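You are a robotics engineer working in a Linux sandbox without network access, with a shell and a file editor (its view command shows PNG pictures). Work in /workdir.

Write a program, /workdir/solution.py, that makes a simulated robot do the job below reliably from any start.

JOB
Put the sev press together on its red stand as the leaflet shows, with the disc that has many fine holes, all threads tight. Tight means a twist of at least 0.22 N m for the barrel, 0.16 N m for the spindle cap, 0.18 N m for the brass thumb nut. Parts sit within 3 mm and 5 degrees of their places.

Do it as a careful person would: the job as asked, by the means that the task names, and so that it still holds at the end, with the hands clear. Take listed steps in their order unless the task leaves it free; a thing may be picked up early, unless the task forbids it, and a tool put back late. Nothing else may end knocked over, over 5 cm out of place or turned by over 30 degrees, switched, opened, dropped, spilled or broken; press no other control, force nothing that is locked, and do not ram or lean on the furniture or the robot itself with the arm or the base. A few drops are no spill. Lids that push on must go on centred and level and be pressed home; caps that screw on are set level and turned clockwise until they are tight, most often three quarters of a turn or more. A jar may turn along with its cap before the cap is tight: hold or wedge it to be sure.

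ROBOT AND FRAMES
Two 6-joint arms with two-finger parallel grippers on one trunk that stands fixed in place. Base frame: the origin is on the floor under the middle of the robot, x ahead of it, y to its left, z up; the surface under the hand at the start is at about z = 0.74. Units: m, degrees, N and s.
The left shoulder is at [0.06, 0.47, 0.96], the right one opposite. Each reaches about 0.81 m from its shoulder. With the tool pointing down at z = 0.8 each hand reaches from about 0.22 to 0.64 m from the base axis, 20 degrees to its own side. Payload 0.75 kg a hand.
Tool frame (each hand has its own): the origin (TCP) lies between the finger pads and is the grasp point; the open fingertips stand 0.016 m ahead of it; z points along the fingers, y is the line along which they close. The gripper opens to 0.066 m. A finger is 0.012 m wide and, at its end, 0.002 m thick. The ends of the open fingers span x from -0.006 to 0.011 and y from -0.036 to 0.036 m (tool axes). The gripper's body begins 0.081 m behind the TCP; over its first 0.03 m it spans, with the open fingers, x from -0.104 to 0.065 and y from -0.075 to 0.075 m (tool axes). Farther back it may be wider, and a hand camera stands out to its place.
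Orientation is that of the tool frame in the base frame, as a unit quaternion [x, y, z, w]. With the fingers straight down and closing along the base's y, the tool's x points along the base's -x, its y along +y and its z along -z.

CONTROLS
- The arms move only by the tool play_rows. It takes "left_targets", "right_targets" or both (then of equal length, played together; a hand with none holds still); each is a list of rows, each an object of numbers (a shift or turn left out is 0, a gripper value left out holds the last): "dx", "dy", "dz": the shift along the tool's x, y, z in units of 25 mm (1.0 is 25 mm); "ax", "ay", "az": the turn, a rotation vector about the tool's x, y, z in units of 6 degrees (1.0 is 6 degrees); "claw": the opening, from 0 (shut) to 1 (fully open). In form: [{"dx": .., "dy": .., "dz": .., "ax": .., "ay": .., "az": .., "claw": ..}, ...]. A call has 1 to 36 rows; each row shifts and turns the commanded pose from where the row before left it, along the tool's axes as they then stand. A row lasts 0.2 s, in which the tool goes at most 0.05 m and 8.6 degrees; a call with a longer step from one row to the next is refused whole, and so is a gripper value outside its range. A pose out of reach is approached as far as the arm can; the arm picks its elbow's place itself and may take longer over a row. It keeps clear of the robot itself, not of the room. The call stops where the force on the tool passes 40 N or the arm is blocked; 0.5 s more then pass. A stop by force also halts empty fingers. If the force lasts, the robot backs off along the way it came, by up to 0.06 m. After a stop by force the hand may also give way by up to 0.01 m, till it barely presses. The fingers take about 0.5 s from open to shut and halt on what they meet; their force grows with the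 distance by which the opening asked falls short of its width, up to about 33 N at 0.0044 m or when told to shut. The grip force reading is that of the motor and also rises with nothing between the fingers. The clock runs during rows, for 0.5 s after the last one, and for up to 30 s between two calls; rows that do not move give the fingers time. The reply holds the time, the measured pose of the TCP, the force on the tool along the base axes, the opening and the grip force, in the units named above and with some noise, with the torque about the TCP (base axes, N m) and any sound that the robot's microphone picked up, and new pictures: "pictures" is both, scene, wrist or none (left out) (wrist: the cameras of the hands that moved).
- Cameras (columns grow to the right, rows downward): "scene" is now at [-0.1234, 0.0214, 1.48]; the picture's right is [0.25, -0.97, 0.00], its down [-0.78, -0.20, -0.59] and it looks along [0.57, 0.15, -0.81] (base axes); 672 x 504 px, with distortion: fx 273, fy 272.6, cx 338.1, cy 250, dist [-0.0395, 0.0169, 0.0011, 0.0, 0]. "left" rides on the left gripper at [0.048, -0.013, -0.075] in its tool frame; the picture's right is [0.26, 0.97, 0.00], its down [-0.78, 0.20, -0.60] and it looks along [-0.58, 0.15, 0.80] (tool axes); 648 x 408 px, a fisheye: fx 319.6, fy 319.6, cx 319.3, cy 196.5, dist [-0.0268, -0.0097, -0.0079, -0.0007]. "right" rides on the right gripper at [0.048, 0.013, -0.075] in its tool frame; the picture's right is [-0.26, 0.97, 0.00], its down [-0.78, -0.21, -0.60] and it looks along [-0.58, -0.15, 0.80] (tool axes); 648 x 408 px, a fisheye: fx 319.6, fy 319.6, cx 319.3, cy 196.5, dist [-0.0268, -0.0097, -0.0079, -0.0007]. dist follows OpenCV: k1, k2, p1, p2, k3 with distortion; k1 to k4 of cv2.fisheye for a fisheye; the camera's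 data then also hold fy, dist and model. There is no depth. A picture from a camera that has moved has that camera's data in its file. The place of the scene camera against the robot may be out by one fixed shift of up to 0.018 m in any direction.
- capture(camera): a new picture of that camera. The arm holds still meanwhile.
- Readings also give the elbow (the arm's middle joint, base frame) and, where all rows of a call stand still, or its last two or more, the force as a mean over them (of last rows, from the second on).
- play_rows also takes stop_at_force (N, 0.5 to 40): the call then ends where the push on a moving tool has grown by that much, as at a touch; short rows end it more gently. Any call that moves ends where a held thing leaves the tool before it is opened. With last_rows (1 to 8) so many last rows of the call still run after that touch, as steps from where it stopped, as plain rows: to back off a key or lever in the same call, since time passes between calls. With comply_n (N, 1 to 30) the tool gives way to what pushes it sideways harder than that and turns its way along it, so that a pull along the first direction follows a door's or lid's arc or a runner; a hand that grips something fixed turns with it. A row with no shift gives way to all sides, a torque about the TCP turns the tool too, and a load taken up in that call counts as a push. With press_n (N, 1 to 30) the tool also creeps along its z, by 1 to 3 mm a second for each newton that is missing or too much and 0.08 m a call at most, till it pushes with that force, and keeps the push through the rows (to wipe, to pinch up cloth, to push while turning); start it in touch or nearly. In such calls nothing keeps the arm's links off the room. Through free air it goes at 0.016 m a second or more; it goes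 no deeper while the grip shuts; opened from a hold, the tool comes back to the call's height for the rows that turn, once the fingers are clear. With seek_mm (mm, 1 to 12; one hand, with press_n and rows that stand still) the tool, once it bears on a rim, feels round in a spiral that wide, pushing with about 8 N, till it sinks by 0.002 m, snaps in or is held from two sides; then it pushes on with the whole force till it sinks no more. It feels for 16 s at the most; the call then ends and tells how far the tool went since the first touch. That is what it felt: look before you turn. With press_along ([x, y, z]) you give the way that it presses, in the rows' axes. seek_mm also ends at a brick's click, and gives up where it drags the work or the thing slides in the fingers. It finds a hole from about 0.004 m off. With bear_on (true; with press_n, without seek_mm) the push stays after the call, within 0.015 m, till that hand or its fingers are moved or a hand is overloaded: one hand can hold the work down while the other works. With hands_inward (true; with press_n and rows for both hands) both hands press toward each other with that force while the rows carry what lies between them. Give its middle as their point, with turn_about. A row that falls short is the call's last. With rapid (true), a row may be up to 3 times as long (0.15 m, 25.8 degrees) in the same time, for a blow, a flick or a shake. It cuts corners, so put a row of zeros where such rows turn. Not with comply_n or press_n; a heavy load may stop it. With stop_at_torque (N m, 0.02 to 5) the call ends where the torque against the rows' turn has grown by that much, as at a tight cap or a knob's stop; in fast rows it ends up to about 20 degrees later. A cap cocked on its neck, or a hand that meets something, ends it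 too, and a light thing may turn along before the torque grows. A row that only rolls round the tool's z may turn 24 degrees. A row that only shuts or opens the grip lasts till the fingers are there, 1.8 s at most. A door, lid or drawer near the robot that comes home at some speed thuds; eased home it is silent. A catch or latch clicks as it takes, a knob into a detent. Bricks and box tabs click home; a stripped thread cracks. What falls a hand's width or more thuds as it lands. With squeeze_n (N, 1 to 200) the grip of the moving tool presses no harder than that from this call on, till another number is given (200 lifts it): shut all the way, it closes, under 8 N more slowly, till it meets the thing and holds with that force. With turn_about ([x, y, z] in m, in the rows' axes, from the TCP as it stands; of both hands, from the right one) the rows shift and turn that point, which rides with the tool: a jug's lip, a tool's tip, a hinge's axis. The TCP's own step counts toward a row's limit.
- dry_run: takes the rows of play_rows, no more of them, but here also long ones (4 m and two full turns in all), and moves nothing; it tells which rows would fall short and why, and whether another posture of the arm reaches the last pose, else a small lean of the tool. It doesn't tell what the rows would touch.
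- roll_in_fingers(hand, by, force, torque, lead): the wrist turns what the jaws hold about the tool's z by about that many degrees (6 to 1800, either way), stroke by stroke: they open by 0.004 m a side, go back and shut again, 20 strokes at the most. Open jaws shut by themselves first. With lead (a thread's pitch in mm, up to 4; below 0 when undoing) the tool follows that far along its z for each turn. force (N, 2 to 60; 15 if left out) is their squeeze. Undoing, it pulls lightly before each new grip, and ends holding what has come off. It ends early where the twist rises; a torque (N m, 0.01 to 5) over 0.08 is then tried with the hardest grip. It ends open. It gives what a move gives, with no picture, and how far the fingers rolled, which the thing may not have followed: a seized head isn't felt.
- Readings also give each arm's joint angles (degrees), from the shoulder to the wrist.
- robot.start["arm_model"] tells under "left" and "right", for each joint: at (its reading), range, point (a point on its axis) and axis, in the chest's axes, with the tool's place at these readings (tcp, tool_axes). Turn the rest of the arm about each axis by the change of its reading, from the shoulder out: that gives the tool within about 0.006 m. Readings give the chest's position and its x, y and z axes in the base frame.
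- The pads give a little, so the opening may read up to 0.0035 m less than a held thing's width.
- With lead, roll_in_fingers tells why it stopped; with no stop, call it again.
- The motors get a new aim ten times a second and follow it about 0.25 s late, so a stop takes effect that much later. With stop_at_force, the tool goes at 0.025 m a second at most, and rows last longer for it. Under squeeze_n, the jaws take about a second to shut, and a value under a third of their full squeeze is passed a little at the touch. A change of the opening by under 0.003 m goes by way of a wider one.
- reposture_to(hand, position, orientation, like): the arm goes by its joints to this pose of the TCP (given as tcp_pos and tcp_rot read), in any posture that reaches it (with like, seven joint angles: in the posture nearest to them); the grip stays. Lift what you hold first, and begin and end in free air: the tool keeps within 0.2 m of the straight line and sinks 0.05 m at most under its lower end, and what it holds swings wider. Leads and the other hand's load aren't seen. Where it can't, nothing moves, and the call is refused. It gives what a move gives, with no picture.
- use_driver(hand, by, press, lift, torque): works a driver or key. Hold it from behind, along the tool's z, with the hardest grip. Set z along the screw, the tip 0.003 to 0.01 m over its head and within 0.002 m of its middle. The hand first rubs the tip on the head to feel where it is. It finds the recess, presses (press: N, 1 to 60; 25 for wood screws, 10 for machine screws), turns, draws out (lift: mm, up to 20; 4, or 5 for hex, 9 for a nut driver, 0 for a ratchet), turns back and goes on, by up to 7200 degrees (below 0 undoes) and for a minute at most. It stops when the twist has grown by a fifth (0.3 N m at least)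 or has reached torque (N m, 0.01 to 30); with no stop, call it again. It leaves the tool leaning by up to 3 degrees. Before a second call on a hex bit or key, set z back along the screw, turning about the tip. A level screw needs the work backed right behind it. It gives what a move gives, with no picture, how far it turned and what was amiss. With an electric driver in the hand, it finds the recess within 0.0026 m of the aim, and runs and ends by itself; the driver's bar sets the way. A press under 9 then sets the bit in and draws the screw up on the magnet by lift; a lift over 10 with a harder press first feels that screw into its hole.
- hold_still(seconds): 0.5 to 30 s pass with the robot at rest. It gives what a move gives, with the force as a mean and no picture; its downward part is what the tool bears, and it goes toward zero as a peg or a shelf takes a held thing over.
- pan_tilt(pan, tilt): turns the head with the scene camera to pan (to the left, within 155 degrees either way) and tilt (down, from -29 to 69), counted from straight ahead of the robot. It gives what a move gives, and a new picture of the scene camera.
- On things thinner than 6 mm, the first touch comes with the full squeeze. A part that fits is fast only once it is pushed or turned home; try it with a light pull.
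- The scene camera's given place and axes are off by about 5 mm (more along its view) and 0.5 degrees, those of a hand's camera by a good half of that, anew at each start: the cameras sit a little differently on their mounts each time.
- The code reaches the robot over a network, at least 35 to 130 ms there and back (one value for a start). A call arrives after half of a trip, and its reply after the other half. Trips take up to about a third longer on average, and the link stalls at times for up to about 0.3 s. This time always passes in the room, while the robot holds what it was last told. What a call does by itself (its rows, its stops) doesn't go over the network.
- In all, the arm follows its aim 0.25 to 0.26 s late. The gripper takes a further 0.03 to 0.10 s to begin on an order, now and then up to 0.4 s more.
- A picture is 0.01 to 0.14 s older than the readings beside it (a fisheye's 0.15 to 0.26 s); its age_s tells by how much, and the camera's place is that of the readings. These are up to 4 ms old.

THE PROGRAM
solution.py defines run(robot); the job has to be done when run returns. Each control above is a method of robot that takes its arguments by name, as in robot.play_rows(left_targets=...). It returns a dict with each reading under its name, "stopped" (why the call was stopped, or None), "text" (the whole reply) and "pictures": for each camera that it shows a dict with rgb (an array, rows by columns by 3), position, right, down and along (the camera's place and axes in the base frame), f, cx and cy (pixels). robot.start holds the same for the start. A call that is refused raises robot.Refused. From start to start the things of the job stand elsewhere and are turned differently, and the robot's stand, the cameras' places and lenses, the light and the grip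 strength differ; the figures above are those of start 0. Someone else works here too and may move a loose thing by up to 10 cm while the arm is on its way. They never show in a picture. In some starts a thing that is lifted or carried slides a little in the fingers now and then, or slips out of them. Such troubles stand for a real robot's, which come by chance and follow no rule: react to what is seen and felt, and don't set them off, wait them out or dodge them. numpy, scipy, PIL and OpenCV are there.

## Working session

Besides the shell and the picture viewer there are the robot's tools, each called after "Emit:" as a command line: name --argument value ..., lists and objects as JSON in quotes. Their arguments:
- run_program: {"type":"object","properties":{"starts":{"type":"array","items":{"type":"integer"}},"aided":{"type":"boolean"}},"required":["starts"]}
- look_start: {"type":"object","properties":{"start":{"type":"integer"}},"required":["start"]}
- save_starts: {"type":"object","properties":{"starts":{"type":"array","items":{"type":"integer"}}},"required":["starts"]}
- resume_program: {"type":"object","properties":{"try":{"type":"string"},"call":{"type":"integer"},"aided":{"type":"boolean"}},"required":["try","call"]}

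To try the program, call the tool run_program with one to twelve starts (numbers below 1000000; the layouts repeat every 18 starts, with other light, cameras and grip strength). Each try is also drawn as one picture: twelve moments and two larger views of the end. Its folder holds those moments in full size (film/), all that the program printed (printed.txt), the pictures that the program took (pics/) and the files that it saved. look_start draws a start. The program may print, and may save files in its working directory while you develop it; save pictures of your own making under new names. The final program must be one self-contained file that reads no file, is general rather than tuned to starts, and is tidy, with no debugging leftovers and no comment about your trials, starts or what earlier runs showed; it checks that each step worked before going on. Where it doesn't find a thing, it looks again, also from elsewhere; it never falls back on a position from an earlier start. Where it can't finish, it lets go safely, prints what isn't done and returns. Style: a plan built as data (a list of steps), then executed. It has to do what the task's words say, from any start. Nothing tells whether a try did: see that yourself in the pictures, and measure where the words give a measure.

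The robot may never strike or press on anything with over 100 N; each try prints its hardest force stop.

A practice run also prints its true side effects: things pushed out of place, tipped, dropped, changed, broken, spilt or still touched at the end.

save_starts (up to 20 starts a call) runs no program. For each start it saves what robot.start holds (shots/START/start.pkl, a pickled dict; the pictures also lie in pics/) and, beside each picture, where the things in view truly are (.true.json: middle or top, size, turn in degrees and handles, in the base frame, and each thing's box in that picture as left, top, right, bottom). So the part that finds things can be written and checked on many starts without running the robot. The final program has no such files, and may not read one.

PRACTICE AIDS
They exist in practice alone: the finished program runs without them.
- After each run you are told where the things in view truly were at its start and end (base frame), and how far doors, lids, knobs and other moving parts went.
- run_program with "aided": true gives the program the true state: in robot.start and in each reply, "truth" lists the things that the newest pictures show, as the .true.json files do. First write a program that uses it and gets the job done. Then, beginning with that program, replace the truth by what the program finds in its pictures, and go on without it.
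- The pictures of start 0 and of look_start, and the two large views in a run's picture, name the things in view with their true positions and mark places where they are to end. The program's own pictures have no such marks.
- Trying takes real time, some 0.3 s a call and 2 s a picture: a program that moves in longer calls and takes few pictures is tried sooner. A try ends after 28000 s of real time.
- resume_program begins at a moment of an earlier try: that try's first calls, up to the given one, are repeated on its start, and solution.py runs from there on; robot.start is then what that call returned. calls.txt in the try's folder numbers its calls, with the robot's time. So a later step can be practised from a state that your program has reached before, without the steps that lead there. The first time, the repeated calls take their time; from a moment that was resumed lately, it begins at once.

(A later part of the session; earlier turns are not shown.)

```bash
cd /workdir && cat src/6_handling.py
```

```text
# ---------------------------------------------------------------- picking up and setting down

PINCH = shift(0.0028, 0, 0.0126)
TIP = shift(0.004, 0, 0.0156)
TILTS = range(-40, 41, 10)


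@dataclass
class Grip:
    """A way to take a part: its pose in the hand, the kind of that hold, and the openings."""
    arm: Arm
    name: str
    hold: np.ndarray
    kind: tuple
    width: float
    opening: float
    effort: float

    def tool(self, pose):
        return pose @ inv(self.hold)


def stretch(arm, tools):
    """For one pose of the tool or many: 0 while the arm is at ease, 1 at the end of its reach."""
    share = norm((tools @ np.r_[arm.chain.wrist, 1])[..., :3] - arm.chain.shoulder, axis=-1) / arm.chain.length
    return np.maximum(0, (share - 0.86) / (0.978 - 0.86)) ** 2


def pinches(name, pose):
    """The point, the directions of shutting and the width for taking the part as it lies."""
    part, axis = PARTS[name], pose[:3, 2]
    pinch, width = part.upturned if part.upturned and lean(pose) > 155 else (part.pinch, part.width)
    point = moved(pose, np.array(pinch) * MM)
    if lean(pose) > 25:
        point[2] = max(point[2], moved(pose, corners(name))[:, 2].min() + 9 * MM)
    if 25 < lean(pose) < 155 and part.thick:
        return middle(name, pose) + (width / 2 - 6) * MM * Z, [axis, -axis], part.thick * MM
    if 25 < lean(pose) < 155:
        return point, [np.cross(axis, Z), np.cross(Z, axis)], width * MM
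    return point, [(pose @ turn(Z, yaw))[:3, 1] for yaw in part.closings or range(0, 360, 15)], width * MM


def holds(name, pose, tilts=TILTS, cants=(0,), ends=(0,)):
    """The kind and the hold of each way to take the part as it lies.

    The hand tilts about the line of shutting and cants across it; it can take the handle by its ends, -1 and 1.
    Holds of one kind serve alike at the press.
    """
    point, directions, width = pinches(name, pose)
    finger_points = hand_points(round(width / MM))[:-len(PALM_POINTS)]
    for (index, across), tilt, cant, end in product(enumerate(directions), tilts, cants, ends):
        level = turn(Z, heading(across) - 90) @ turn(X, 90 - angle(across, Z) + cant)
        tool = shift(*point + end * 44 * MM * pose[:3, 0]) @ level @ turn(Y, tilt) @ DOWN @ inv(PINCH)
        depth = moved(pose, corners(name))[:, 2].min() - moved(tool, finger_points)[:, 2].min()
        tool = shift(z=np.clip(depth + 0.4 * MM, 0, 4 * MM)) @ tool
        yield (tilt, index * (PARTS[name].alike == 360)), inv(tool) @ pose


def tallness(name):
    """How far the hand must draw back to be clear of the part."""
    return 0.045 + extent(name)[1][2] - PARTS[name].pinch[2] * MM


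class Handler(Finder):
    """Picks parts up and sets them down."""

    def effort(self, arm, tool, opening, name):
        """How awkward it is to have the hand at this pose round the part, and to draw it back from there."""
        if stretch(arm, tool) > 1 or not arm.can_lift(tool, PARTS[name].mass):
            return np.inf
        postures = [arm.chain.posture(tool @ shift(z=-back)) for back in (0, 0.03)]
        if any(joints is None or self.room(arm, joints, opening, [name]) < 0 for joints in postures):
            return np.inf
        beside_base = off_base(moved(tool, hand_points(round(opening / MM)))) - 8 * MM
        beside = self.distance(moved(tool, PALM_POINTS), self.mounted, min(beside_base, 0.03))
        if beside < 8 * MM:
            return np.inf
        cramped = max(0, 1 - self.room(arm, postures[0], opening + 6 * MM, [name]) / (3 * MM)) + 0.03 / beside - 1
        return stretch(arm, tool) + cramped + 0.4 * (postures[0][5] / np.pi) ** 2 + (lean(tool @ DOWN) / 45) ** 2

    def margin(self, tool, name, width):
        """By how many mm the fingers open wider than the part, to go down the middle of the gaps beside it."""
        def free(margin):
            return self.clearance(moved(tool, hand_points(round(width / MM) + margin)), [name]) > 0

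        return max([10, *takewhile(free, range(8, 29, 4))]) / 2

    def staleness(self, tool):
        """How much this pose of the hand is like those from which it has missed the part."""
        steps = [between(tool @ PINCH, missed @ PINCH) for _, missed in self.misses]
        return sum(1 + 2 / (1 + (norm(step[3:]) / (25 * DEG)) ** 2) for step in steps if norm(step[:3]) < 15 * MM)

    def grips(self, arm, name, pose, *ways):
        """The possible grips of the part at this pose, the easiest first."""
        width, found = pinches(name, pose)[2], []
        for kind, hold in holds(name, pose, *ways):
            tool, palm = pose @ inv(hold), moved(inv(hold), PALM_POINTS)
            above = tool @ shift(z=-tallness(name))
            if (min(solid.distance(palm).min() for solid in SHAPES[name]) > 10 * MM
                    and stretch(arm, above) < 0.95 and arm.chain.posture(above) is not None):
                margin = self.margin(tool, name, width)
                opening = min(OPEN, width + margin * MM)
                effort = self.effort(arm, tool, opening, name) + (14 - margin) / 10 + self.staleness(tool)
                found += [Grip(arm, name, hold, kind, width, opening, effort)] if effort < np.inf else []
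        return sorted(found, key=lambda grip: grip.effort)

    def pick(self, grip):
        arm, name = grip.arm, grip.name
        self.hover(grip)
        self.misses.append((self.places[name], grip.tool(self.places[name])))
        self.confirm(name, arm.look())
        arm.slide(grip.tool(self.places[name]) @ shift(z=-min(0.035, tallness(name) - 0.03)), rest=2)
        self.confirm(name, arm.look())
        self.take(grip)
        self.misses.clear()
        arm.slide(shift(z=0.03) @ arm.pose(), rest=2)
        self.check_load(arm)

    def hover(self, grip):
        self.park(self.other(grip.arm))
        self.travel(grip.arm, grip.tool(self.places[grip.name]) @ shift(z=-tallness(grip.name)))

    def take(self, grip):
        """Lowers the fingers round the part, a little to one side if they land on something, and shuts them."""
        arm, name = grip.arm, grip.name
        aim = shift(z=-1.5 * MM * (name == "disc")) @ grip.tool(self.places[name])
        arm.grip(grip.opening)
        for aside in (0, 2, -2):
            tool = aim @ shift(y=aside * MM)
            arm.settle(tool @ shift(z=(inv(tool) @ arm.pose())[2, 3] - 2 * abs(aside) * MM), MM, 4)
            left = self.advance(arm, tool, -tool[:3, 2], (16, 11, 7, 4, 1))
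            if left < (4 if arm.push() > TOUCH else 6):
                if arm.push() < TOUCH:
                    arm.settle(tool, 0.8 * MM, 3)
                self.shut_on(arm, name, grip.width, grip.hold)
                return
        raise Trouble(f"the fingers met something before they were round the {name}")

    def shut_on(self, arm, name, width, hold):
        """Shuts the fingers, which centre the part and square it up to the hold that was meant."""
        arm.grip(0)
        if abs(arm.reading("width") + MM - width) > 3.5 * MM:
            arm.grip(width + 12 * MM)
            raise Trouble(f"the fingers missed the {name}")
        arm.load, arm.width = name, arm.reading("width")
        arm.hold = nudged(hold, between(hold, inv(arm.pose()) @ self.places.pop(name)) * (1, 0, 1, 0, 1, 0))

    def advance(self, arm, tool, back, distances):
        """Nears the pose from the side that back points to, by way of the distances (mm), till the hand touches.

        Returns the distance that is left.
        """
        def left():
            return between(tool, arm.pose())[:3] @ back / MM

        for distance in distances:
            if distance < left() + 1:
                move = arm.slide if left() - distance > 8 else arm.creep
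                if move(shift(*(back * distance * MM)) @ tool) or arm.push() > TOUCH:
                    break
        return left()

    def withdraw(self, arm, distance):
        arm.slide(arm.pose() @ shift(z=-distance))
        arm.grip(OPEN)

    def feel_load(self, arm):
        """Tells by the opening whether the part has slipped: right out, or to where the fingers caught it again."""
        name = arm.load
        if arm.slipped():
            arm.load, arm.width, pose = None, arm.reading("width"), arm.pose() @ arm.hold
            if arm.width > 3 * MM:
                sunk = [shift(z=-depth) @ pose for depth in np.arange(0, extent(name)[1][2], 3 * MM)]
                found = search([arm.look()], SHAPES[name], sunk, 6 * MM, 2 * MM, LOOSE)
                arm.load, arm.hold = name, inv(arm.pose()) @ found.pose
                raise Trouble(f"the {name} slid far in the fingers")
            spot = middle(name, pose)
            self.places[name] = shift(*spot[:2], self.floors(spot[None])[0])
            raise Trouble(f"the {name} slipped out of the fingers")

    def check_load(self, arm):
        """Sees whether the part is still in the fingers, and how it sits there."""
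        self.feel_load(arm)
        view, shape = arm.look(), SHAPES[arm.load]
        place, view.place = view.place, arm.mount
        others = [(other, inv(arm.pose()) @ at) for other, at in self.around(arm.load, arm.pose() @ arm.hold)]

        def fitted(start, leeway, reaches):
            return sighting([view], shape, fit([view], shape, start, leeway, reaches, others), others)

        found = steady = fitted(arm.hold, np.r_[1.2 * MM, 0.6 * MM, 0.3 * MM, 0.1 * DEG, 0.1 * DEG, 2 * DEG], WIDE[2:])
        down, lopsided = -arm.pose()[2, :3], abs(arm.hold[0, 3]) > 0.03 and arm.load in ("pan", "handle")
        leeway = np.r_[0.5 * MM, 0.3 * MM, 3 * MM, 0.1 * DEG, (8 if lopsided else 0.1) * DEG, 0.5 * DEG]
        for slide, droop in product((0, 3 * MM, 6 * MM), (0, 15, 30) if lopsided else (0,)):
            sag = PINCH @ turn(Y, -np.copysign(droop, arm.hold[0, 3])) @ inv(PINCH) @ shift(*slide * down)
            slid = fitted(sag @ arm.hold, leeway, WIDE)
            sunk = between(arm.hold, slid.pose)[:3] @ down
            if sunk > MM and slid.share > max(found.share, steady.share + 0.12) and slid.seen > steady.seen:
                found = slid
        if arm.load == "handle":  # it may have lain more aslant than it seemed
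            askew = fitted(arm.hold, np.r_[5 * MM, 0.6 * MM, 4 * MM, 0.1 * DEG, 5 * DEG, 2 * DEG], (26, *WIDE))
            found = askew if askew.share > found.share + 0.15 else found
        arm.hold, view.place, view.riders[-1] = found.pose, place, (shape, inv(arm.mount) @ found.pose)
        if found.share < PARTS[arm.load].shows - 0.25:
            raise Trouble(f"the {arm.load} sits askew in the fingers")
        return view

    def release(self, arm, gap=14 * MM):
        self.places[arm.load], arm.load = arm.pose() @ arm.hold, None
        arm.grip(arm.reading("width") + gap)

    def before_stand(self, points):
        """How far the points are from the place that the pan needs on its way in."""
        return norm((points - moved(self.places["stand"], -0.13 * Y))[..., :2], axis=-1)

    def free_spots(self, name):
        """Level places among the things on the table, each with a cost for being hemmed in."""
        feet = np.vstack([moved(pose, corners(other))[:, :2] for other, pose in self.places.items()])
        spots = np.array(list(product(np.arange(0.285, 0.56, 0.015), np.arange(-0.21, 0.6, 0.015), [1])))
        spots = spots[(spots @ ConvexHull(feet).equations.T).max(1) < -10 * MM]
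        if "pan" not in (name, *self.mounted):
            spots = spots[self.before_stand(spots) > 0.12]
        spots[:, 2] = self.floors(spots)
        loose, press = PARTS.keys() & self.places.keys() - {name}, ["stand", *self.mounted]
        for spot in spots[spots[:, 2] < TABLE + 5 * MM]:
            column = spot + np.outer((0.02, 0.1, 0.2), Z)
            if self.clearance(spot[None] + 0.025 * Z, [name]) > 0.023:
                yield spot, 0.05 / self.distance(column, loose, 0.09) + 0.2 / self.distance(column, press, 0.15)

    def fits_at(self, name, goal):
        outline = moved(goal, part_points(name))
        wider = np.vstack([outline + (x, y, 3 * MM) for x, y in product((-0.009, 0.009), repeat=2)])
        rims = [moved(pose, SHAPES[other][0].edges(Z, 4 * MM)[0])
                for other, pose in self.places.items() if "tray" in other]
        rims = [moved(inv(goal), rim[rim[:, 2] > TABLE + 5 * MM]) for rim in rims]
        return (self.clearance(wider, [name]) > 2 * MM
                and all(solid.distance(rim).min() > 8 * MM for rim in rims for solid in SHAPES[name]))

    def layings(self, grip, pose, spots):
        """Poses, with their costs, in which the gripped part could be laid down, as nearly upright as it gets."""
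        name, tool = grip.name, grip.tool(pose)
        kinds, next_holds = zip(*holds(name, np.eye(4)))
        next_tools = inv(np.array(next_holds))
        drawbacks = [abs(kind[0]) / 12 + self.drawbacks[name, kind] / 3 for kind in kinds]
        axis = np.cross(pose[:3, 2], Z) + 1e-9 * X if lean(pose) < 155 else -np.copysign(1, grip.kind[0]) * tool[:3, 1]
        for rest in [0, *(rest for rest in (15, 30, 50, 70, 90) if rest < lean(pose) - 35), lean(pose)]:
            tipped = frame((turn(axis / norm(axis), lean(pose) - rest) @ pose)[:3, :3], 0)
            tipped = shift(*-middle(name, tipped)[:2], -moved(tipped, corners(name))[:, 2].min()) @ tipped
            drop = max(0, MM - moved(grip.tool(tipped), hand_points(round(grip.opening / MM) + 4))[:, 2].min())
            if drop < 4 * MM:
                for (spot, hemmed), yaw in product(spots, range(0, 360, 30)):
                    goal = shift(*spot + drop * Z) @ turn(Z, yaw) @ tipped
                    tool = grip.tool(goal)
                    away = wrapped(heading(tool[:3, 1]) - 90 - heading(spot - grip.arm.chain.shoulder))
                    cost = np.min(stretch(self.worker, goal @ next_tools) + drawbacks) + stretch(grip.arm, tool)
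                    yield cost + hemmed + grip.effort + rest / 8 + drop / (4 * MM) + 0.4 * (away / 180) ** 2, grip, goal
                return

    def can_lay(self, grip, goal):
        arm, above = grip.arm, shift(z=0.04) @ grip.tool(goal)
        return (stretch(arm, above) < 0.9 and arm.chain.posture(above) is not None and self.fits_at(grip.name, goal)
                and self.effort(arm, grip.tool(goal), grip.opening + 4 * MM, grip.name) < np.inf)

    def best_laying(self, grips, pose):
        """The grip and the resting pose, if any, that leave the part upright and handiest for the working arm."""
        spots = list(self.free_spots(grips[0].name)) if grips else []
        offers = [offer for grip in grips for offer in self.layings(grip, pose, spots)]
        tried, alike = [], slack(40, 40, 40, 40)
        for cost, grip, goal in sorted(offers, key=lambda offer: offer[0]):
            if all(norm(between(goal, other) / alike) > 1 for *_, other in tried) and self.can_lay(grip, goal):
                next_grips = self.grips(self.worker, grip.name, goal, (-40, -20, -10, 0, 10, 20, 40))
                efforts = [one.effort for one in next_grips if self.drawbacks[one.name, one.kind] < 5]
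                effort = min(efforts + [9 * (lean(goal) < 1)])
                tried.append((cost + 2 * effort, grip, goal))
                if effort < 0.8 or len(tried) == 8:
                    break
        return min(tried, key=lambda offer: offer[0], default=(np.inf, None, None))[1:]

    def lay_down(self, arm, goal):
        name = arm.load
        self.travel(arm, shift(z=0.03) @ goal @ inv(arm.hold))
        with suppress(Trouble):
            self.check_load(arm)
        if arm.load:
            self.advance(arm, goal @ inv(arm.hold), Z, (12, 5, 2, 0, -1.5))
            self.release(arm)
            foot = shift(*middle(name, goal)[:2], moved(goal, corners(name))[:, 2].min())
            self.places[name] = foot @ turn(Z, heading(goal[:3, 0])) if 10 < lean(goal) < 80 else goal
        self.withdraw(arm, tallness(name))

    def move_nearer(self, name, then=None):
        """Stands the part up, if it has fallen, and lays it where the working hand can take it well: now, or then."""
        all_ways = [(-15, 0, 15), (-1, 0, 1) if name == "handle" else (0,)]
        for ways in [all_ways] if len(self.misses) > 1 else [[], all_ways]:
            easiest = {}
            for arm in self.arms:
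                for grip in self.grips(arm, name, self.places[name], (-46, *TILTS, 46), *ways):
                    easiest.setdefault((arm, grip.kind, round(grip.hold[0, 2]), round(grip.hold[1, 2])), grip)
            grip, goal = (then or self).best_laying(list(easiest.values()), self.places[name])
            if grip:
                self.pick(grip)
                self.lay_down(grip.arm, goal)
                return
        raise Trouble(f"the {name} lies where no hand can move it from")

    def make_room(self):
        """Moves the parts that will be hard to get at once the press towers beside them."""
        for name in sorted(self.places.keys() & {"piston", "cap", "handle", "nut"}):
            then, pose = copy(self), self.places[name]
            then.places, then.mounted = {**self.places, "tower": self.places["stand"]}, [*self.mounted, "tower"]
            now, later = (min((grip.effort for arm in self.arms for grip in cell.grips(arm, name, pose)), default=9)
                          for cell in (self, then))
            if later > now + 2:
                self.locate(name)
                self.move_nearer(name, then)

    def fetch(self, name, effort_at_press):
        """Gets the part into a hand that reaches the press with it, in a grip that suits its place there."""
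        kinds = dict(holds(name, np.eye(4)))
        for self.worker in self.arms:
            later = {kind: effort_at_press(hold) for kind, hold in kinds.items()}
            if min(later.values()) < np.inf:
                break
        else:
            raise Trouble(f"no hand gets the {name} to its place")
        self.drawbacks.update({(name, kind): min(later[kind] - min(later.values()), 20) for kind in kinds})
        for bearable in (1.6, 3.5, 9, 9):
            self.locate(name)
            grips = self.grips(self.worker, name, self.places[name]) if lean(self.places[name]) < 20 else []
            grip = min(grips, key=lambda one: one.effort + later[one.kind], default=None)
            if grip and grip.effort + self.drawbacks[name, grip.kind] < bearable:
                self.pick(grip)
                return self.worker
            self.move_nearer(name)
        raise Trouble(f"the {name} can't be taken so that it goes into the press")

    def let_go(self, arm):
        """After a trouble: lays down what the hand holds, and clears the hand."""
        with suppress(Trouble):
            self.feel_load(arm)
        if arm.load and arm.load not in self.turned:
            grip = Grip(arm, arm.load, arm.hold, (0, 0), arm.width, min(OPEN, arm.width + 12 * MM), 0)
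            grip, goal = self.best_laying([grip], arm.pose() @ arm.hold)
            with suppress(Trouble):
                if grip:
                    self.lay_down(arm, goal)
            self.feel_load(arm)
            self.advance(arm, arm.pose(), Z, range(-5, -300, -5) if arm.load else ())
        if arm.load:
            self.release(arm)
            self.withdraw(arm, 0.1)
        elif self.room(arm, arm.joints()) < 0.03:
            self.withdraw(arm, 0.05)
        else:
            arm.grip(OPEN)
```

```bash
cd /workdir && cat src/1_shapes.py src/3_arm.py
```

```text
"""Puts the sev press together on its red stand, in the order of the leaflet.

Things are found by fitting the edges of their known shapes to the pictures.
Poses are 4 x 4 matrices; shapes are written in millimetres, all else is in metres.
"""
from collections import defaultdict
from collections.abc import Callable
from contextlib import suppress
from copy import copy
from dataclasses import dataclass
from functools import lru_cache
from itertools import cycle, product, takewhile

import cv2
import numpy as np
from numpy.linalg import inv, norm
from scipy.spatial import ConvexHull
from scipy.spatial.transform import Rotation

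MM = 0.001
DEG = np.pi / 180
TABLE = 0.74
X, Y, Z = np.eye(3)


# ---------------------------------------------------------------- poses

def frame(rotation, position):
    pose = np.eye(4)
    pose[:3, :3], pose[:3, 3] = rotation, position
    return pose


def shift(x=0.0, y=0.0, z=0.0):
    return frame(np.eye(3), (x, y, z))


def turn(axis, degrees):
    return frame(cv2.Rodrigues(axis * (degrees * DEG))[0], 0)


def nudged(pose, step):
    """The pose shifted by step[:3] and turned about its own origin by the rotation vector step[3:]."""
    return frame(cv2.Rodrigues(step[3:])[0] @ pose[:3, :3], pose[:3, 3] + step[:3])


def spun(pose, degrees):
    """The pose turned about the plumb line through its origin."""
    return nudged(pose, np.r_[0, 0, 0, Z * degrees * DEG])


def between(a, b):
    """The step that nudges pose a into pose b."""
    return np.r_[b[:3, 3] - a[:3, 3], Rotation.from_matrix(b[:3, :3] @ a[:3, :3].T).as_rotvec()]


def moved(pose, points):
    return points @ pose[:3, :3].T + pose[:3, 3]


def angle(a, b):
    return np.arctan2(norm(np.cross(a, b)), np.dot(a, b)) / DEG


def heading(vector):
    return np.arctan2(vector[1], vector[0]) / DEG


def lean(pose):
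    return angle(pose[:3, 2], Z)


def on_table(pose):
    return shift(*pose[:2, 3], TABLE) @ turn(Z, heading(pose[:3, 0]))


def wrapped(degrees, period=360):
    return (degrees + period / 2) % period - period / 2


def ramp(value, low, high):
    return np.clip((value - low) / (high - low), 0, 1)


DOWN = turn(Y, 180)


# ---------------------------------------------------------------- shapes

class Solid:
    """A convex body of one stuff, perhaps with a convex hole."""

    def __init__(self, stuff, corners, hole=None):
        self.stuff = stuff
        self.hole = Solid(None, hole) if hole else None
        self.corners = np.array(corners, float) * MM
        hull = ConvexHull(self.corners)
        self.planes = hull.equations[np.unique(hull.equations.round(5), axis=0, return_index=True)[1]]
        face, corner = np.nonzero(hull.neighbors > np.arange(len(hull.simplices))[:, None])
        sides = np.stack([hull.equations[face], hull.equations[hull.neighbors[face, corner]]], 1)
        ends = np.stack([hull.simplices[face, (corner + k) % 3] for k in (1, 2)], 1)
        bend = (sides[:, 0, :3] * sides[:, 1, :3]).sum(1)
        real = bend < 0.9999
        self.sides, self.ends, self.sharp = sides[real], ends[real], bend[real] < 0.8

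    def moved(self, pose):
        return Solid(self.stuff, *((moved(pose, body.corners) / MM).tolist() for body in (self, self.hole) if body))

    def span(self, eye, rays):
        slope = rays @ self.planes[:, :3].T + 1e-15
        reach = -(self.planes[:, :3] @ eye + self.planes[:, 3]) / slope
        return np.where(slope < 0, reach, -np.inf).max(1), np.where(slope > 0, reach, np.inf).min(1)

    def depth(self, eye, rays):
        """How far each ray goes until it meets the body."""
        near, far = self.span(eye, rays)
        if self.hole:
            enters, leaves = self.hole.span(eye, rays)
            near = np.where((enters <= near + 1e-7) & (near < leaves), leaves + 1e-6, near)
        return np.where((near < far) & (near > 0), near, np.inf)

    def distance(self, points):
        outside = (points @ self.planes[:, :3].T + self.planes[:, 3]).max(1)
        if self.hole:
            walls = self.hole.planes[self.hole.planes[:, 2] < 0.99]
            outside = np.maximum(outside, -(points @ walls[:, :3].T + walls[:, 3]).max(1))
        return outside

    def edges(self, eye, gap):
        """Points about gap apart on creases and contour, the piece of edge at each, and whether it is a crease."""
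        facing = self.sides[:, :, :3] @ eye + self.sides[:, :, 3] > 0
        shown = self.sharp | ((facing[:, 0] != facing[:, 1]) & (self.stuff is not None))
        ends = self.ends[shown]
        start = self.corners[ends[:, 0]]
        along = self.corners[ends[:, 1]] - start
        count = np.maximum(1, np.round(norm(along, axis=1) / gap)).astype(int)
        edge = np.repeat(np.arange(len(count)), count)
        index = np.arange(count.sum()) - (np.cumsum(count) - count)[edge]
        piece = along[edge] / count[edge, None]
        return start[edge] + piece * (index[:, None] + 0.5), piece, self.sharp[shown][edge]


def lathe(*rings, sides=40, at=(0, 0)):
    """Corners of a turned or many-sided body from (width across flats, height) pairs."""
    around = np.arange(sides) * 2 * np.pi / sides
    scale = 0.5 / np.cos(np.pi / sides)
    return [(at[0] + width * scale * np.cos(a), at[1] + width * scale * np.sin(a), z)
            for width, z in rings for a in around]


def rod(width, low, high, **rest):
    return lathe((width, low), (width, high), **rest)


def box(length, width, low, high, at=(0, 0)):
    return [(at[0] + x * length, at[1] + y * width, z) for x, y, z in product((-.5, .5), (-.5, .5), (low, high))]


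def rounded(length, width, *rings, at=(0, 0)):
    """Corners of a box that has the turned body of the rings at each of its upright edges."""
    return [corner for x, y in product((-.5, .5), repeat=2)
            for corner in lathe(*rings, sides=12, at=(at[0] + x * length, at[1] + y * width))]


def slab(length, width, low, high, radius, at=(0, 0)):
    """Corners of a box with all its edges rounded."""
    cuts = [(2 * radius * np.cos(a) * np.cos(15 * DEG), radius * (1 - np.sin(a))) for a in np.arange(4) * 30 * DEG]
    rings = [(across, z) for across, inset in cuts for z in (low + inset, high - inset)]
    return rounded(length - 2 * radius, width - 2 * radius, *rings, at=at)


def tray(stuff):
    return Solid(stuff, rounded(222, 202, (24, 0), (27, 9.5)), rounded(222, 202, (21, 4), (22, 9.5)))


@lru_cache(maxsize=None)
def fingers(opening_mm):
    blade = [*product((-1, 8.9), (0, 2), [15.6]),
             (23.85, 7.6, -60), (23.85, 35.1, -60), (-28.3, 7.6, -60), (-28.3, 12, -60)]
    knuckle = [(x, y, z) for x, z, y in rod(13.5, 6, 26, sides=20, at=(23.4, -52.7))]
    root = list(product((-16, 26), (7, 27), (-60, -90)))
    return [Solid(stuff, (np.array(corners) + (0, opening_mm / 2, 0)) * (1, side, 1))
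            for side in (-1, 1) for stuff, corners in (("finger", blade), ("finger", knuckle), ("unseen", root))]


DISCS = ("disc", "spare disc", "other spare disc")
SHAPES = {
    "stand": [Solid("red", slab(150, 132, 1.5, 8, 2)), Solid("red", box(144, 80, 60, 66), rod(44, 60, 66)),
              Solid("red", rod(68.5, 66, 72, sides=6), rod(60, 66, 72, sides=6)),
              Solid("red", box(60, 6, 8, 18, at=(0, 55))),
              *(Solid("steel", rod(14, 8, 60, sides=16, at=(x, 0))) for x in (-62, 62))],
    "pan": [Solid("steel", lathe((91, 0), (101, 22)), lathe((89.6, 2.4), (97.6, 22))),
            Solid("dark", box(17.4, 48, 15, 22, at=(0, -74)))],
    "ring": [Solid("brass", rod(58, 4, 16, sides=6), rod(51.5, 4, 16)),
             Solid("brass", rod(58, 0, 4, sides=6), rod(40, 0, 4))],
    **dict.fromkeys(DISCS, [Solid("brass", rod(49, 0, 2))]),
    "barrel": [Solid("brass", rod(49.3, 0, 88), rod(44.5, 0, 88))],
    "piston": [Solid("steel", rod(43.3, 0, 7)), Solid("steel", rod(14, 7, 31.5, sides=20))],
    "cap": [Solid("brass", lathe((58, 0), (58, 15), (21, 16.6))), Solid("brass", rod(21, 16.6, 27, sides=20)),
            Solid("steel", rod(11, 27, 66.5, sides=16)), Solid("steel", rod(17.8, 66.5, 70, sides=20)),
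            Solid("steel", box(7.8, 7.8, 70, 77)), Solid("steel", rod(5, 77, 87, sides=16))],
    "handle": [Solid("brass", box(65.4, 19, 3.2, 10.8), box(9.5, 9.5, 3.2, 10.8)),
               *(Solid("wood", slab(29, 19.5, 0, 14, 4, at=(x, 0))) for x in (-47.3, 47.3))],
    "nut": [Solid("brass", lathe((26, 5), (26, 14), (10, 18), sides=28)),
            Solid("brass", rod(15.4, 0, 5, sides=20), rod(6.6, 0, 5, sides=16)),
            Solid("dark", rod(6.6, 0.1, 5, sides=16))],
    "tower": [Solid("unseen", rod(58, 66, 215, sides=12)), Solid("unseen", rod(90, 215, 245, sides=12))],
    "leaflet": [Solid("paper", [(x, y, z) for x in (-210, 210) for y, z in ((-96, 0), (40, 265), (-92, 0))])],
    "green tray": [tray("green"), *(Solid("wood", rod(22, 4, 17.5, sides=12, at=(x, -72))) for x in (-78, 0, 78))],
    "grey tray": [tray("grey"), *(Solid("wood", box(8, 40, 4, 16, at=(x, -76))) for x in (-67, -23))],
}
BACK_STOP, PAN_HANDLE, SQUARE = 3, 1, 4  # places of these solids in their shapes


@dataclass(frozen=True)
class Part:
    """How a loose part lies and is handled. Lengths in mm, angles in degrees."""
    pinch: tuple          # where the fingers take it
    width: float          # how wide it is there
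    falls: tuple = ()     # the leans at which it can come to rest when it isn't upright
    closings: tuple = ()  # turns at which the fingers can take it; none if it is round
    alike: int = 0        # turn after which it is the same again; 0 if it is round
    thick: float = 0      # how thick it is, if it is taken by its faces when it stands on edge
    mass: float = 0.1     # kg, at the most
    shows: float = 0.52   # the share of its outline that pictures show at the least
    upturned: tuple = ()  # pinch and width when it is upside down, if they differ


PARTS = {
    **dict.fromkeys(DISCS, Part((0, 0, 2), 49, shows=0.6)),
    "ring": Part((0, 0, 12), 58, (90, 180), tuple(range(0, 360, 60)), 60, 16),
    "barrel": Part((0, 0, 66), 50, (90,), mass=0.26, shows=0.44),
    "cap": Part((0, 0, 9), 58, (110,), mass=0.18),
    "handle": Part((0, 0, 7.5), 19, (90,), (0, 180), 180, 7.6, shows=0.47),
    "pan": Part((0, -66, 17), 17.5, (), (90, 270), 360),
    "piston": Part((0, 0, 26), 14, (121, 180), shows=0.58, upturned=((0, 0, 3), 43.3)),
    "nut": Part((0, 0, 10.8), 26, (43, 90, 180)),
}

# ---------------------------------------------------------------- arms

class Trouble(Exception):
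    """A step did not work out."""


JOINTS = [0, 1, 3, 4, 5, 6]
OPEN = 0.066
WRIST_FRICTION = 0.05  # N m
TOUCH = 12.0           # N from which a push on the hand is more than the joints' friction


class Chain:
    """Kinematics of one arm."""

    def __init__(self, model, chest):
        self.home = np.radians(model["at"])[JOINTS]
        self.low, self.high = (np.radians(model["range"])[JOINTS] + (5 * DEG, -5 * DEG)).T
        self.low[2], self.low[4] = 24 * DEG, 24 * DEG  # keeps off the stretched elbow and the straight wrist
        self.points = moved(chest, np.array(model["point"])[JOINTS])
        axes = np.array(model["axis"])[JOINTS] @ chest[:3, :3].T
        self.axes = axes / norm(axes, axis=1)[:, None]
        self.tool = chest @ frame(Rotation.from_matrix(np.transpose(model["tool_axes"])).as_matrix(), model["tcp"])
        self.shoulder = self.points[1]
        self.length = norm(self.points[2] - self.points[1]) + norm(self.points[4] - self.points[2])
        self.reach = self.length * np.cos(self.low[2] / 2)
        self.wrist = moved(inv(self.tool), self.points[4])

    def links(self, joints):
        """The tool's pose, and the axis of each joint with a point on it."""
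        pose, axes, points = np.eye(4), [], []
        for axis, point, change in zip(self.axes, self.points, joints - self.home):
            axes.append(pose[:3, :3] @ axis)
            points.append(moved(pose, point))
            rotation = cv2.Rodrigues(axis * change)[0]
            pose = pose @ frame(rotation, point - rotation @ point)
        return pose @ self.tool, np.array(axes), np.array(points)

    def pose(self, joints):
        return self.links(joints)[0]

    def joints(self, goal, joints):
        """The joint angles near the given ones that bring the tool to the goal, or closest to it."""
        for _ in range(25):
            pose, axes, points = self.links(joints)
            error = between(pose, goal)
            if np.abs(error).max() < 1e-6:
                break
            slopes = np.c_[np.cross(axes, pose[:3, 3] - points), axes]
            step = np.linalg.solve(slopes @ slopes.T + 1e-6 * np.eye(6), slopes @ error)
            joints = joints + step * min(1, 0.5 / np.abs(step).max())
            joints[2] = max(joints[2], 14 * DEG)
        return joints

    def within_reach(self, goal):
        """The goal, leant about the fingertips toward the shoulder if the arm is too short for it."""
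        for _ in range(120):
            if norm(moved(goal, self.wrist) - self.shoulder) > self.reach - MM:
                axis = np.cross(goal[:3, 2], goal[:3, 3] - self.shoulder)
                goal = nudged(goal, np.r_[0, 0, 0, axis / norm(axis) * DEG / 2])
        return goal

    def posture(self, goal):
        """The elbow-up joint angles for the goal; None if it is out of reach."""
        way = moved(goal, self.wrist) - self.shoulder
        if norm(way) > self.reach:
            return None
        roll = wrapped(heading(goal[:3, 1]) - 90 - heading(way))
        joints = self.joints(goal, np.radians([-heading(way), 20, 80, 0, 80, roll]))
        joints[5] = wrapped(joints[5], 2 * np.pi)
        inside = np.all((self.low < joints) & (joints < self.high))
        return joints if inside and norm(between(self.pose(joints), goal)) < 1e-4 else None


class Arm:
    """One arm with its gripper and camera. Its poses are true ones, not those that the motors read."""

    def __init__(self, robot, readings, side):
        self.robot, self.readings, self.side = robot, readings, side
        self.sign = 1 if side == "left" else -1
        chest = frame(np.transpose(readings["chest axes"]), readings["chest position"])
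        self.chain = Chain(readings["arm_model"][side], chest)
        self.mount = self.read_mount = inv(self.read_pose()) @ View(readings["pictures"][side]).place
        self.pictures = 1
        self.offsets = np.zeros(6)
        self.lead = np.zeros(6)
        self.load, self.hold, self.width = None, None, 0

    def reading(self, name):
        return self.readings[f"{self.side}_{name}"]

    def read_pose(self):
        return frame(Rotation.from_quat(self.reading("tcp_rot")).as_matrix(), self.reading("tcp_pos"))

    def joints(self):
        return self.chain.joints(self.read_pose(), np.radians(self.reading("joint angles"))[JOINTS]) + self.offsets

    def pose(self):
        return self.chain.pose(self.joints())

    def fingers(self):
        return fingers(round(self.reading("width") / MM, 1))

    def look(self):
        view = View(self.robot.capture(camera=self.side)["pictures"][self.side])
        self.pictures += 1
        change = between(self.read_mount, inv(self.read_pose()) @ view.read_place)
        self.read_mount = nudged(self.read_mount, change / self.pictures)
        view.arm, view.joints = self, self.joints()
        view.riders = [(self.fingers(), inv(self.mount))]
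        if self.load:
            view.riders.append((SHAPES[self.load], inv(self.mount) @ self.hold))
        return self.placed(view)

    def placed(self, view):
        """Gives the view its true place, as far as the arm is calibrated."""
        view.joints = self.chain.joints(view.read_place @ inv(self.read_mount), view.joints)
        view.place = self.chain.pose(view.joints + self.offsets) @ self.mount
        return view

    def find_mount(self):
        """Tells from the outline of the fingers how the camera sits on the hand."""
        view = self.look()
        view.place, view.riders = np.eye(4), []
        leeway = np.r_[[3 * MM] * 3, [0.15 * DEG] * 3]
        self.mount = inv(fit([view], self.fingers(), inv(self.mount), leeway, (30, 20, 10, 6, 3, 2)))

    def play(self, rows, **options):
        """Plays the rows; tells why they were stopped, if they were."""
        for first in range(0, len(rows), 36):
            self.readings.update(self.robot.play_rows(**{f"{self.side}_targets": rows[first:first + 36]}, **options))
            if self.readings["stopped"]:
                break
        return self.readings["stopped"]

    def friction(self, joints):
        """By how much each motor's aim must lead its joint to move it backward and forward."""
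        stretch = norm((self.chain.links(joints)[2][4] - self.chain.shoulder)[:2])
        back = np.array([0.15, np.interp(stretch, (0.25, 0.58), (0.7, 2.2)), 0.45, 0.2, 0.25, 0.2])
        return -back * DEG, np.array([0.15, 0.5, 0.45, 0.2, 0.25, 0.2]) * DEG

    def follow(self, path, rest=0, **options):
        """Goes through a list of joint angles, with the aim leading by the friction of each joint."""
        start = last = self.joints()
        aims, way = [start + self.lead], np.zeros(6)
        for joints in path:
            back, forward = self.friction(joints)
            way = np.where(np.abs(joints - last) > 0.02 * DEG, np.sign(joints - last), way)
            wanted = np.where(way > 0, forward, np.where(way < 0, back, np.clip(self.lead, back / 3, forward / 3)))
            aims.append(joints + wanted)
            last = joints
        poses = [self.chain.pose(aim - self.offsets) for aim in aims]
        rows = [row for a, b in zip(poses, poses[1:]) for row in rows_between(a, b)]
        stopped = self.play(rows + [{"dx": 0.0}] * rest, **options)
        short = last - self.joints()
        # Half of a small shortfall is put down to friction, so that the next aim makes up for it.
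        self.lead = np.zeros(6) if stopped else wanted + np.clip(short / 2, -0.3 * DEG, 0.3 * DEG)
        return stopped

    def creep(self, goal, **options):
        """One small move, made with no more joints than it needs: each that moves adds its scatter."""
        joints = self.joints()
        pose, axes, points = self.chain.links(joints)
        scale = slack(0.3, 0.8, 0.4, 0.4)
        slopes, error = (np.c_[np.cross(axes, pose[:3, 3] - points), axes] / scale).T, between(pose, goal) / scale
        options_by_cost = []
        for used in product((0, 1), repeat=6):
            step = np.linalg.lstsq(slopes * used, error, rcond=1e-9)[0] * used
            scatter = np.where(step * self.lead > 0, 0.05, 0.1) * DEG * used
            options_by_cost.append((norm(slopes @ step - error) ** 2 + norm(slopes * scatter) ** 2, step))
        return self.follow([joints + min(options_by_cost, key=lambda pair: pair[0])[1]], **options)

    def trace(self, poses, **options):
        path = [self.joints()]
        for pose in poses:
            path.append(self.chain.joints(self.chain.within_reach(pose), path[-1]))
        if np.abs(np.diff(path, axis=0)).max() > 30 * DEG:
            raise Trouble(f"the {self.side} arm can't follow the way")
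        return self.follow(path[1:], **options)

    def slide(self, goal, pace=0.015, **options):
        """Goes straight to the goal, by the pace in each row."""
        start = self.pose()
        step = between(start, goal)
        count = int(max(norm(step[:3]) / pace, norm(step[3:]) / (6 * DEG))) + 1
        return self.trace([nudged(start, step * (k + 1) / count) for k in range(count)], **options)

    def swing(self, start, goal):
        """Joint angles on the way from one posture to another, eased at both ends."""
        count = int(np.max(np.abs(goal - start) / np.radians([3, 3, 4, 5, 5, 6]))) + 2
        return [start + (goal - start) * (1 - np.cos(np.pi * k / count)) / 2 for k in range(1, count + 1)]

    def settle(self, goal, tolerance, tries=10):
        """Corrects till the fingertips bear on something or are within the tolerance, which grows from try to try."""
        for leniency in 1 + np.arange(tries) / 10:
            error = between(self.pose(), goal) / leniency
            if norm(error[:3] * (1, 1, 0.5)) < tolerance and norm(error[3:]) < DEG:
                return
            if self.creep(goal) or (self.push() > 1.5 * TOUCH and error[2] < 0):
                return

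    def push(self):
        """The upward force on the hand, reckoned about the shoulder to leave out the elbow's friction."""
        _, axes, points = self.chain.links(self.joints())
        lever = np.cross(axes[1], points[4] - points[1])
        return lever @ self.reading("contact_force") / lever[2]

    def torque(self):
        """The torque with which the hand turns its load clockwise about the plumb line."""
        along = self.read_pose()[:3, 2]
        return (along @ self.reading("torque") + WRIST_FRICTION) / along[2]

    def slipped(self):
        return self.load and self.reading("width") < self.width - 4 * MM

    def can_lift(self, tool, mass):
        """Whether the shoulder is strong enough to raise the arm from this pose with this load."""
        wrist, tip = norm((moved(tool, np.array([self.chain.wrist, 0 * Z])) - self.chain.shoulder)[:, :2], axis=1)
        return 0.85 * wrist + (0.15 + 0.35 * mass) * tip < 0.635

    def grip(self, opening):
        self.play([{"claw": float(np.clip(opening / OPEN, 0, 1))}, {"dx": 0.0}])


def rows_between(a, b):
    """Rows for play_rows that take the aim from pose a to pose b."""
    step = between(np.eye(4), inv(a) @ b)
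    if norm(step[:3]) > 0.048 or norm(step[3:]) > 8.4 * DEG:
        middle = nudged(a, between(a, b) / 2)
        return rows_between(a, middle) + rows_between(middle, b)
    values = np.r_[step[:3] / 0.025, step[3:] / (6 * DEG)]
    return [dict(zip(("dx", "dy", "dz", "ax", "ay", "az"), values.tolist()))]
```

```bash
cd /workdir && cat src/4_cell.py
```

```text
# ---------------------------------------------------------------- the work place

def skeleton(shape, gap):
    """Points on the edges of a shape."""
    return np.vstack([solid.edges(X + Y, gap)[0][::1 + len(solid.corners) // 30] for solid in shape]
                     + [solid.corners for solid in shape if len(solid.corners) <= 12])


PALM_POINTS = MM * np.array([*product(np.linspace(-104, 65, 7), np.linspace(-75, 75, 7), (-81, -125)),
                             *product((35, 55, 75), (-30, -15, 0, 15, 30), (-65, -100)),
                             *product((-45, -15, 15, 45), (-45, -15, 15, 45), (-150, -175, -200, -225))])
FOREARM_GIRTH = 0.035 * np.array([X, -X, Y, -Y, -Z])


@lru_cache(maxsize=None)
def hand_points(opening_mm):
    return np.vstack([skeleton(fingers(opening_mm)[::3], 8 * MM), PALM_POINTS])


def off_base(points):
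    """The distance from the points to the plate on which the robot's trunk stands."""
    return np.maximum(points[:, 0] - 0.19, points[:, 2] - 0.82).min()


def vantage(arm, point, bearing, slant, distance, roll):
    """The pose from which the hand's camera sees the point just past the fingertips.

    The bearing counts from the way that leads from the shoulder to the point.
    """
    tool = turn(Z, heading(point - arm.chain.shoulder) + bearing) @ turn(Y, -slant)
    sight = -tool[:3, 2]
    tool = tool @ turn(Z, roll) @ turn(Y, 19) @ DOWN
    return frame(tool[:3, :3], point - sight * distance - moved(tool, arm.mount[:3, 3]))


class Cell:
    """What is known of the table, and how the arms get about over it."""

    def __init__(self, robot):
        self.robot = robot
        self.readings = dict(robot.start)
        self.arms = self.left, self.right = [Arm(robot, self.readings, side) for side in ("left", "right")]
        self.worker = self.left
        self.places = {}
        self.mounted = []
        self.turned = {}  # the parts that are fast on the press, with the degrees that they have been turned
        self.drawbacks = defaultdict(float)  # by part and kind of hold: how much worse than the best it is at the press
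        self.misses = []  # poses of the part and of the tool, for each vain try to take it
        self.swerves = cycle((0, 12, -12))

    # ---- getting about

    def clearance(self, points, without=()):
        """The distance from the points to the robot's base, the table or the nearest thing on it."""
        return self.distance(points, self.places.keys() - without, min(points[:, 2].min() - TABLE, off_base(points)))

    def distance(self, points, names, most):
        for name in names:
            local = moved(inv(self.places[name]), points)
            low, high = extent(name)
            local = local[np.maximum(low - local, local - high).max(1) < most]
            if len(local):
                most = min(most, *(solid.distance(local).min() for solid in SHAPES[name]))
        return most

    def room(self, arm, joints, opening=None, without=()):
        """The clearance of the forearm and the hand: as it is with its load, or empty at a given opening."""
        pose, _, points = arm.chain.links(joints)
        limbs = [moved(pose, hand_points(round((opening or arm.reading("width")) / MM))),
                 *np.linspace(points[2] + FOREARM_GIRTH, points[4] + FOREARM_GIRTH, 12)]
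        if arm.load and not opening:
            limbs.append(moved(pose @ arm.hold, part_points(arm.load)))
        return self.clearance(np.vstack(limbs), without)

    def escapes(self, arm, joints):
        """Ways, with their lengths, from a posture into free air: away from the press, but no farther out, then up."""
        pose, least = arm.chain.pose(joints), min(self.room(arm, joints), 15 * MM) - 4 * MM
        away = between(self.places.get("stand", np.eye(4)), pose)[:3] * (1, 1, 0)
        outward = turn(Z, heading(pose[:3, 3] - arm.chain.shoulder))[:3, 0]
        away -= max(0, away @ outward) * outward
        for aside in range(4):
            corner = arm.chain.joints(arm.chain.within_reach(shift(*away / norm(away) * 0.035 * aside) @ pose), joints)
            for notches in range(9):
                top = np.minimum(corner + notches * np.radians([0, -5, 0, 0, 5, 0]), arm.chain.high)
                room = self.room(arm, top)
                if room < least and notches == 0:
                    return
                if room < least:
                    break
                if room > 20 * MM:
                    yield 2.5 * aside + notches, [joints, corner, top]

    def route(self, arm, start, end):
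        """Postures that lead from start to end, no higher over the things than is needed to clear them."""
        pairs = product(self.escapes(arm, start), self.escapes(arm, end))
        for (_, out), (_, back) in sorted(pairs, key=lambda pair: pair[0][0] + pair[1][0]):
            if all(self.room(arm, joints) > 20 * MM for joints in arm.swing(out[-1], back[-1])):
                stops = out + back[::-1]
                legs = [arm.swing(a, b) for a, b in zip(stops, stops[1:]) if norm(a - b) > DEG / 10]
                return [joints for leg in legs for joints in leg] + [end]
        raise Trouble(f"the {arm.side} arm has no clear way")

    def travel(self, arm, goal):
        end = arm.chain.posture(goal)
        if end is None:
            raise Trouble(f"a pose is out of the {arm.side} arm's reach")
        path = self.route(arm, arm.joints(), end)
        stage = 4 if arm.load == "cap" else len(path)  # if the cap slips, its spindle is caught and no move is stopped
        while path:
            stopped, path = arm.follow(path[:stage], rest=len(path) <= stage), path[stage:]
            if stopped or arm.slipped():
                raise Trouble(f"the {arm.side} arm was stopped on its way: {stopped or 'its load slipped'}")

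    def park(self, arm):
        rest = shift(0.33, 0.56 * arm.sign, 1.0) @ DOWN
        if norm(between(arm.pose(), rest)[:3]) > 0.04:
            self.travel(arm, rest)

    def other(self, arm):
        return self.right if arm is self.left else self.left

    def view_from(self, arm, point, bearing, slant, nearest, roll, screens=()):
        """A picture of the point from as near as the arm gets in this direction; None if a screen hides it."""
        self.park(self.other(arm))
        for distance in np.arange(nearest, 0.5, 0.025):
            pose = vantage(arm, point, bearing, slant, distance, roll)
            joints = arm.chain.posture(pose)
            if joints is not None and joints[2] > 40 * DEG and self.room(arm, joints) > 50 * MM:
                if self.distance(np.linspace(point, moved(pose, arm.mount[:3, 3]), 40), screens, 1) < 12 * MM:
                    break
                self.travel(arm, pose)
                return arm.look()
        return None

    # ---- finding the furnishings and calibrating

    def overview(self, pan):
        return View(self.robot.pan_tilt(pan=pan, tilt=52)["pictures"]["scene"])

    def find_furnishings(self):
        """Finds the stand, the trays and the leaflet with the head's camera."""
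        sought = {"stand": (range(0, 180, 15), 0.55), "leaflet": (range(-130, -49, 5), 0.6),
                  "green tray": (range(-180, 0, 6), 0.5), "grey tray": (range(-180, 0, 6), 0.5)}
        for arm in self.arms:
            self.park(arm)
        for pan in (8, 30, -15):
            view = self.overview(pan)
            for name, (yaws, enough) in list(sought.items()):
                spots = [shift(x, y, TABLE) for x in (0.36, 0.54, 0.72) for y in np.arange(-0.3, 0.61, 0.18)]
                if name == "grey tray" and "green tray" in self.places:
                    spots = [spot for spot in spots if norm(between(spot, self.places["green tray"])[:2]) > 0.2]
                poses = [spot @ turn(Z, yaw) for spot in spots for yaw in yaws]
                found = search([view], SHAPES[name], poses, 0.1, 10 * MM, slack(10, 3, 0.5, 10))
                if found.share > enough:
                    self.places[name] = found.pose
                    del sought[name]
            if not sought:
                break
        if "stand" in sought:
            raise Trouble("the red stand is not to be seen")

    def calibrate(self):
        """Finds the errors of the joint readings from pictures all round the stand; False if they disagree."""
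        rough, seen = self.places["stand"], []
        for arm in (self.left, self.right):
            self.park(self.other(arm))
            arm.grip(OPEN)
            arm.find_mount()
            for count, angles in enumerate(CALIBRATION_VIEWS[arm.side]):
                stand = self.places["stand"]
                view = self.view_from(arm, moved(stand, 0.035 * Z), *angles)
                if view:
                    poses = [shift(z=z) @ stand @ turn(Z, yaw) for yaw in (-8, 0, 8) for z in (-0.015, 0, 0.015)]
                    found = search([view], SHAPES["stand"], poses, 0.1, 5 * MM, slack(20, 20, 6, 10))
                    if found.share > 0.5:
                        seen += matches([view], SHAPES["stand"], found.pose, 2)
                        self.adjust(seen, (1000, 1000, 2))
            if sum(view.arm is arm for view, _ in seen) < 3:
                raise Trouble(f"the {arm.side} camera does not see the stand")
        views = [view for view, _ in seen]
        self.places["stand"] = best_turn(views, SHAPES["stand"], BACK_STOP, self.places["stand"], (0, 180))
        for reach in (3, 2):
            self.adjust(matches(views, SHAPES["stand"], self.places["stand"], reach), (1,))
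        for name in self.places.keys() - {"stand"}:
            self.places[name] = shift(*between(rough, self.places["stand"])[:2]) @ on_table(self.places[name])
        return sum(sighting([view], SHAPES["stand"], self.places["stand"]).share < 0.35 for view in views) < 2

    def adjust(self, seen, tolerances):
        """Fits the joint offsets of both arms and the stand's pose to the edges seen."""
        stand = on_table(self.places["stand"])
        leeway = np.r_[np.radians([0.7, 0.7, 0.7, 4, 4, 4] * 2), slack(30, 0.5, 0.05, 10)]

        def errors(x):
            offsets = {self.left: x[:6], self.right: x[6:12]}
            for view, _ in seen:
                view.place = view.arm.chain.pose(view.joints + offsets[view.arm]) @ view.arm.mount
            return np.concatenate([view.errors(edges, nudged(stand, x[12:])) for view, edges in seen])

        for view, _ in seen:
            view.arm.placed(view)
        unknowns = np.r_[self.left.offsets, self.right.offsets, np.zeros(6)]
        weights = 0.2 * np.concatenate([edges.weights * edges.strengths for _, edges in seen])
        for tolerance in tolerances:
            unknowns = solve(errors, weights, unknowns, leeway, tolerance)
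        self.left.offsets, self.right.offsets = unknowns[:6], unknowns[6:12]
        self.places["stand"] = nudged(stand, unknowns[12:])
        for view, _ in seen:
            view.arm.placed(view)


# bearing, slant, least distance, roll
CALIBRATION_VIEWS = {
    "left": [(0, 20, 0.28, 0), (45, 38, 0.24, -30), (20, 25, 0.22, 55), (90, 15, 0.22, 30),
             (0, 45, 0.24, 0), (-45, 38, 0.24, 30), (-20, 25, 0.22, -55), (-90, 15, 0.22, -30), (0, 0, 0.22, 0)],
    "right": [(0, 45, 0.26, 0), (-25, 48, 0.24, 10), (-15, 42, 0.24, -50), (0, 55, 0.24, 0),
              (20, 48, 0.24, -10), (10, 42, 0.24, 50), (0, 35, 0.22, 0)],
}


@lru_cache(maxsize=None)
def part_points(name):
    return skeleton(SHAPES[name], 10 * MM)


@lru_cache(maxsize=None)
def corners(name):
    return np.vstack([solid.corners for solid in SHAPES[name]])


@lru_cache(maxsize=None)
def extent(name):
    return corners(name).min(0), corners(name).max(0)
```

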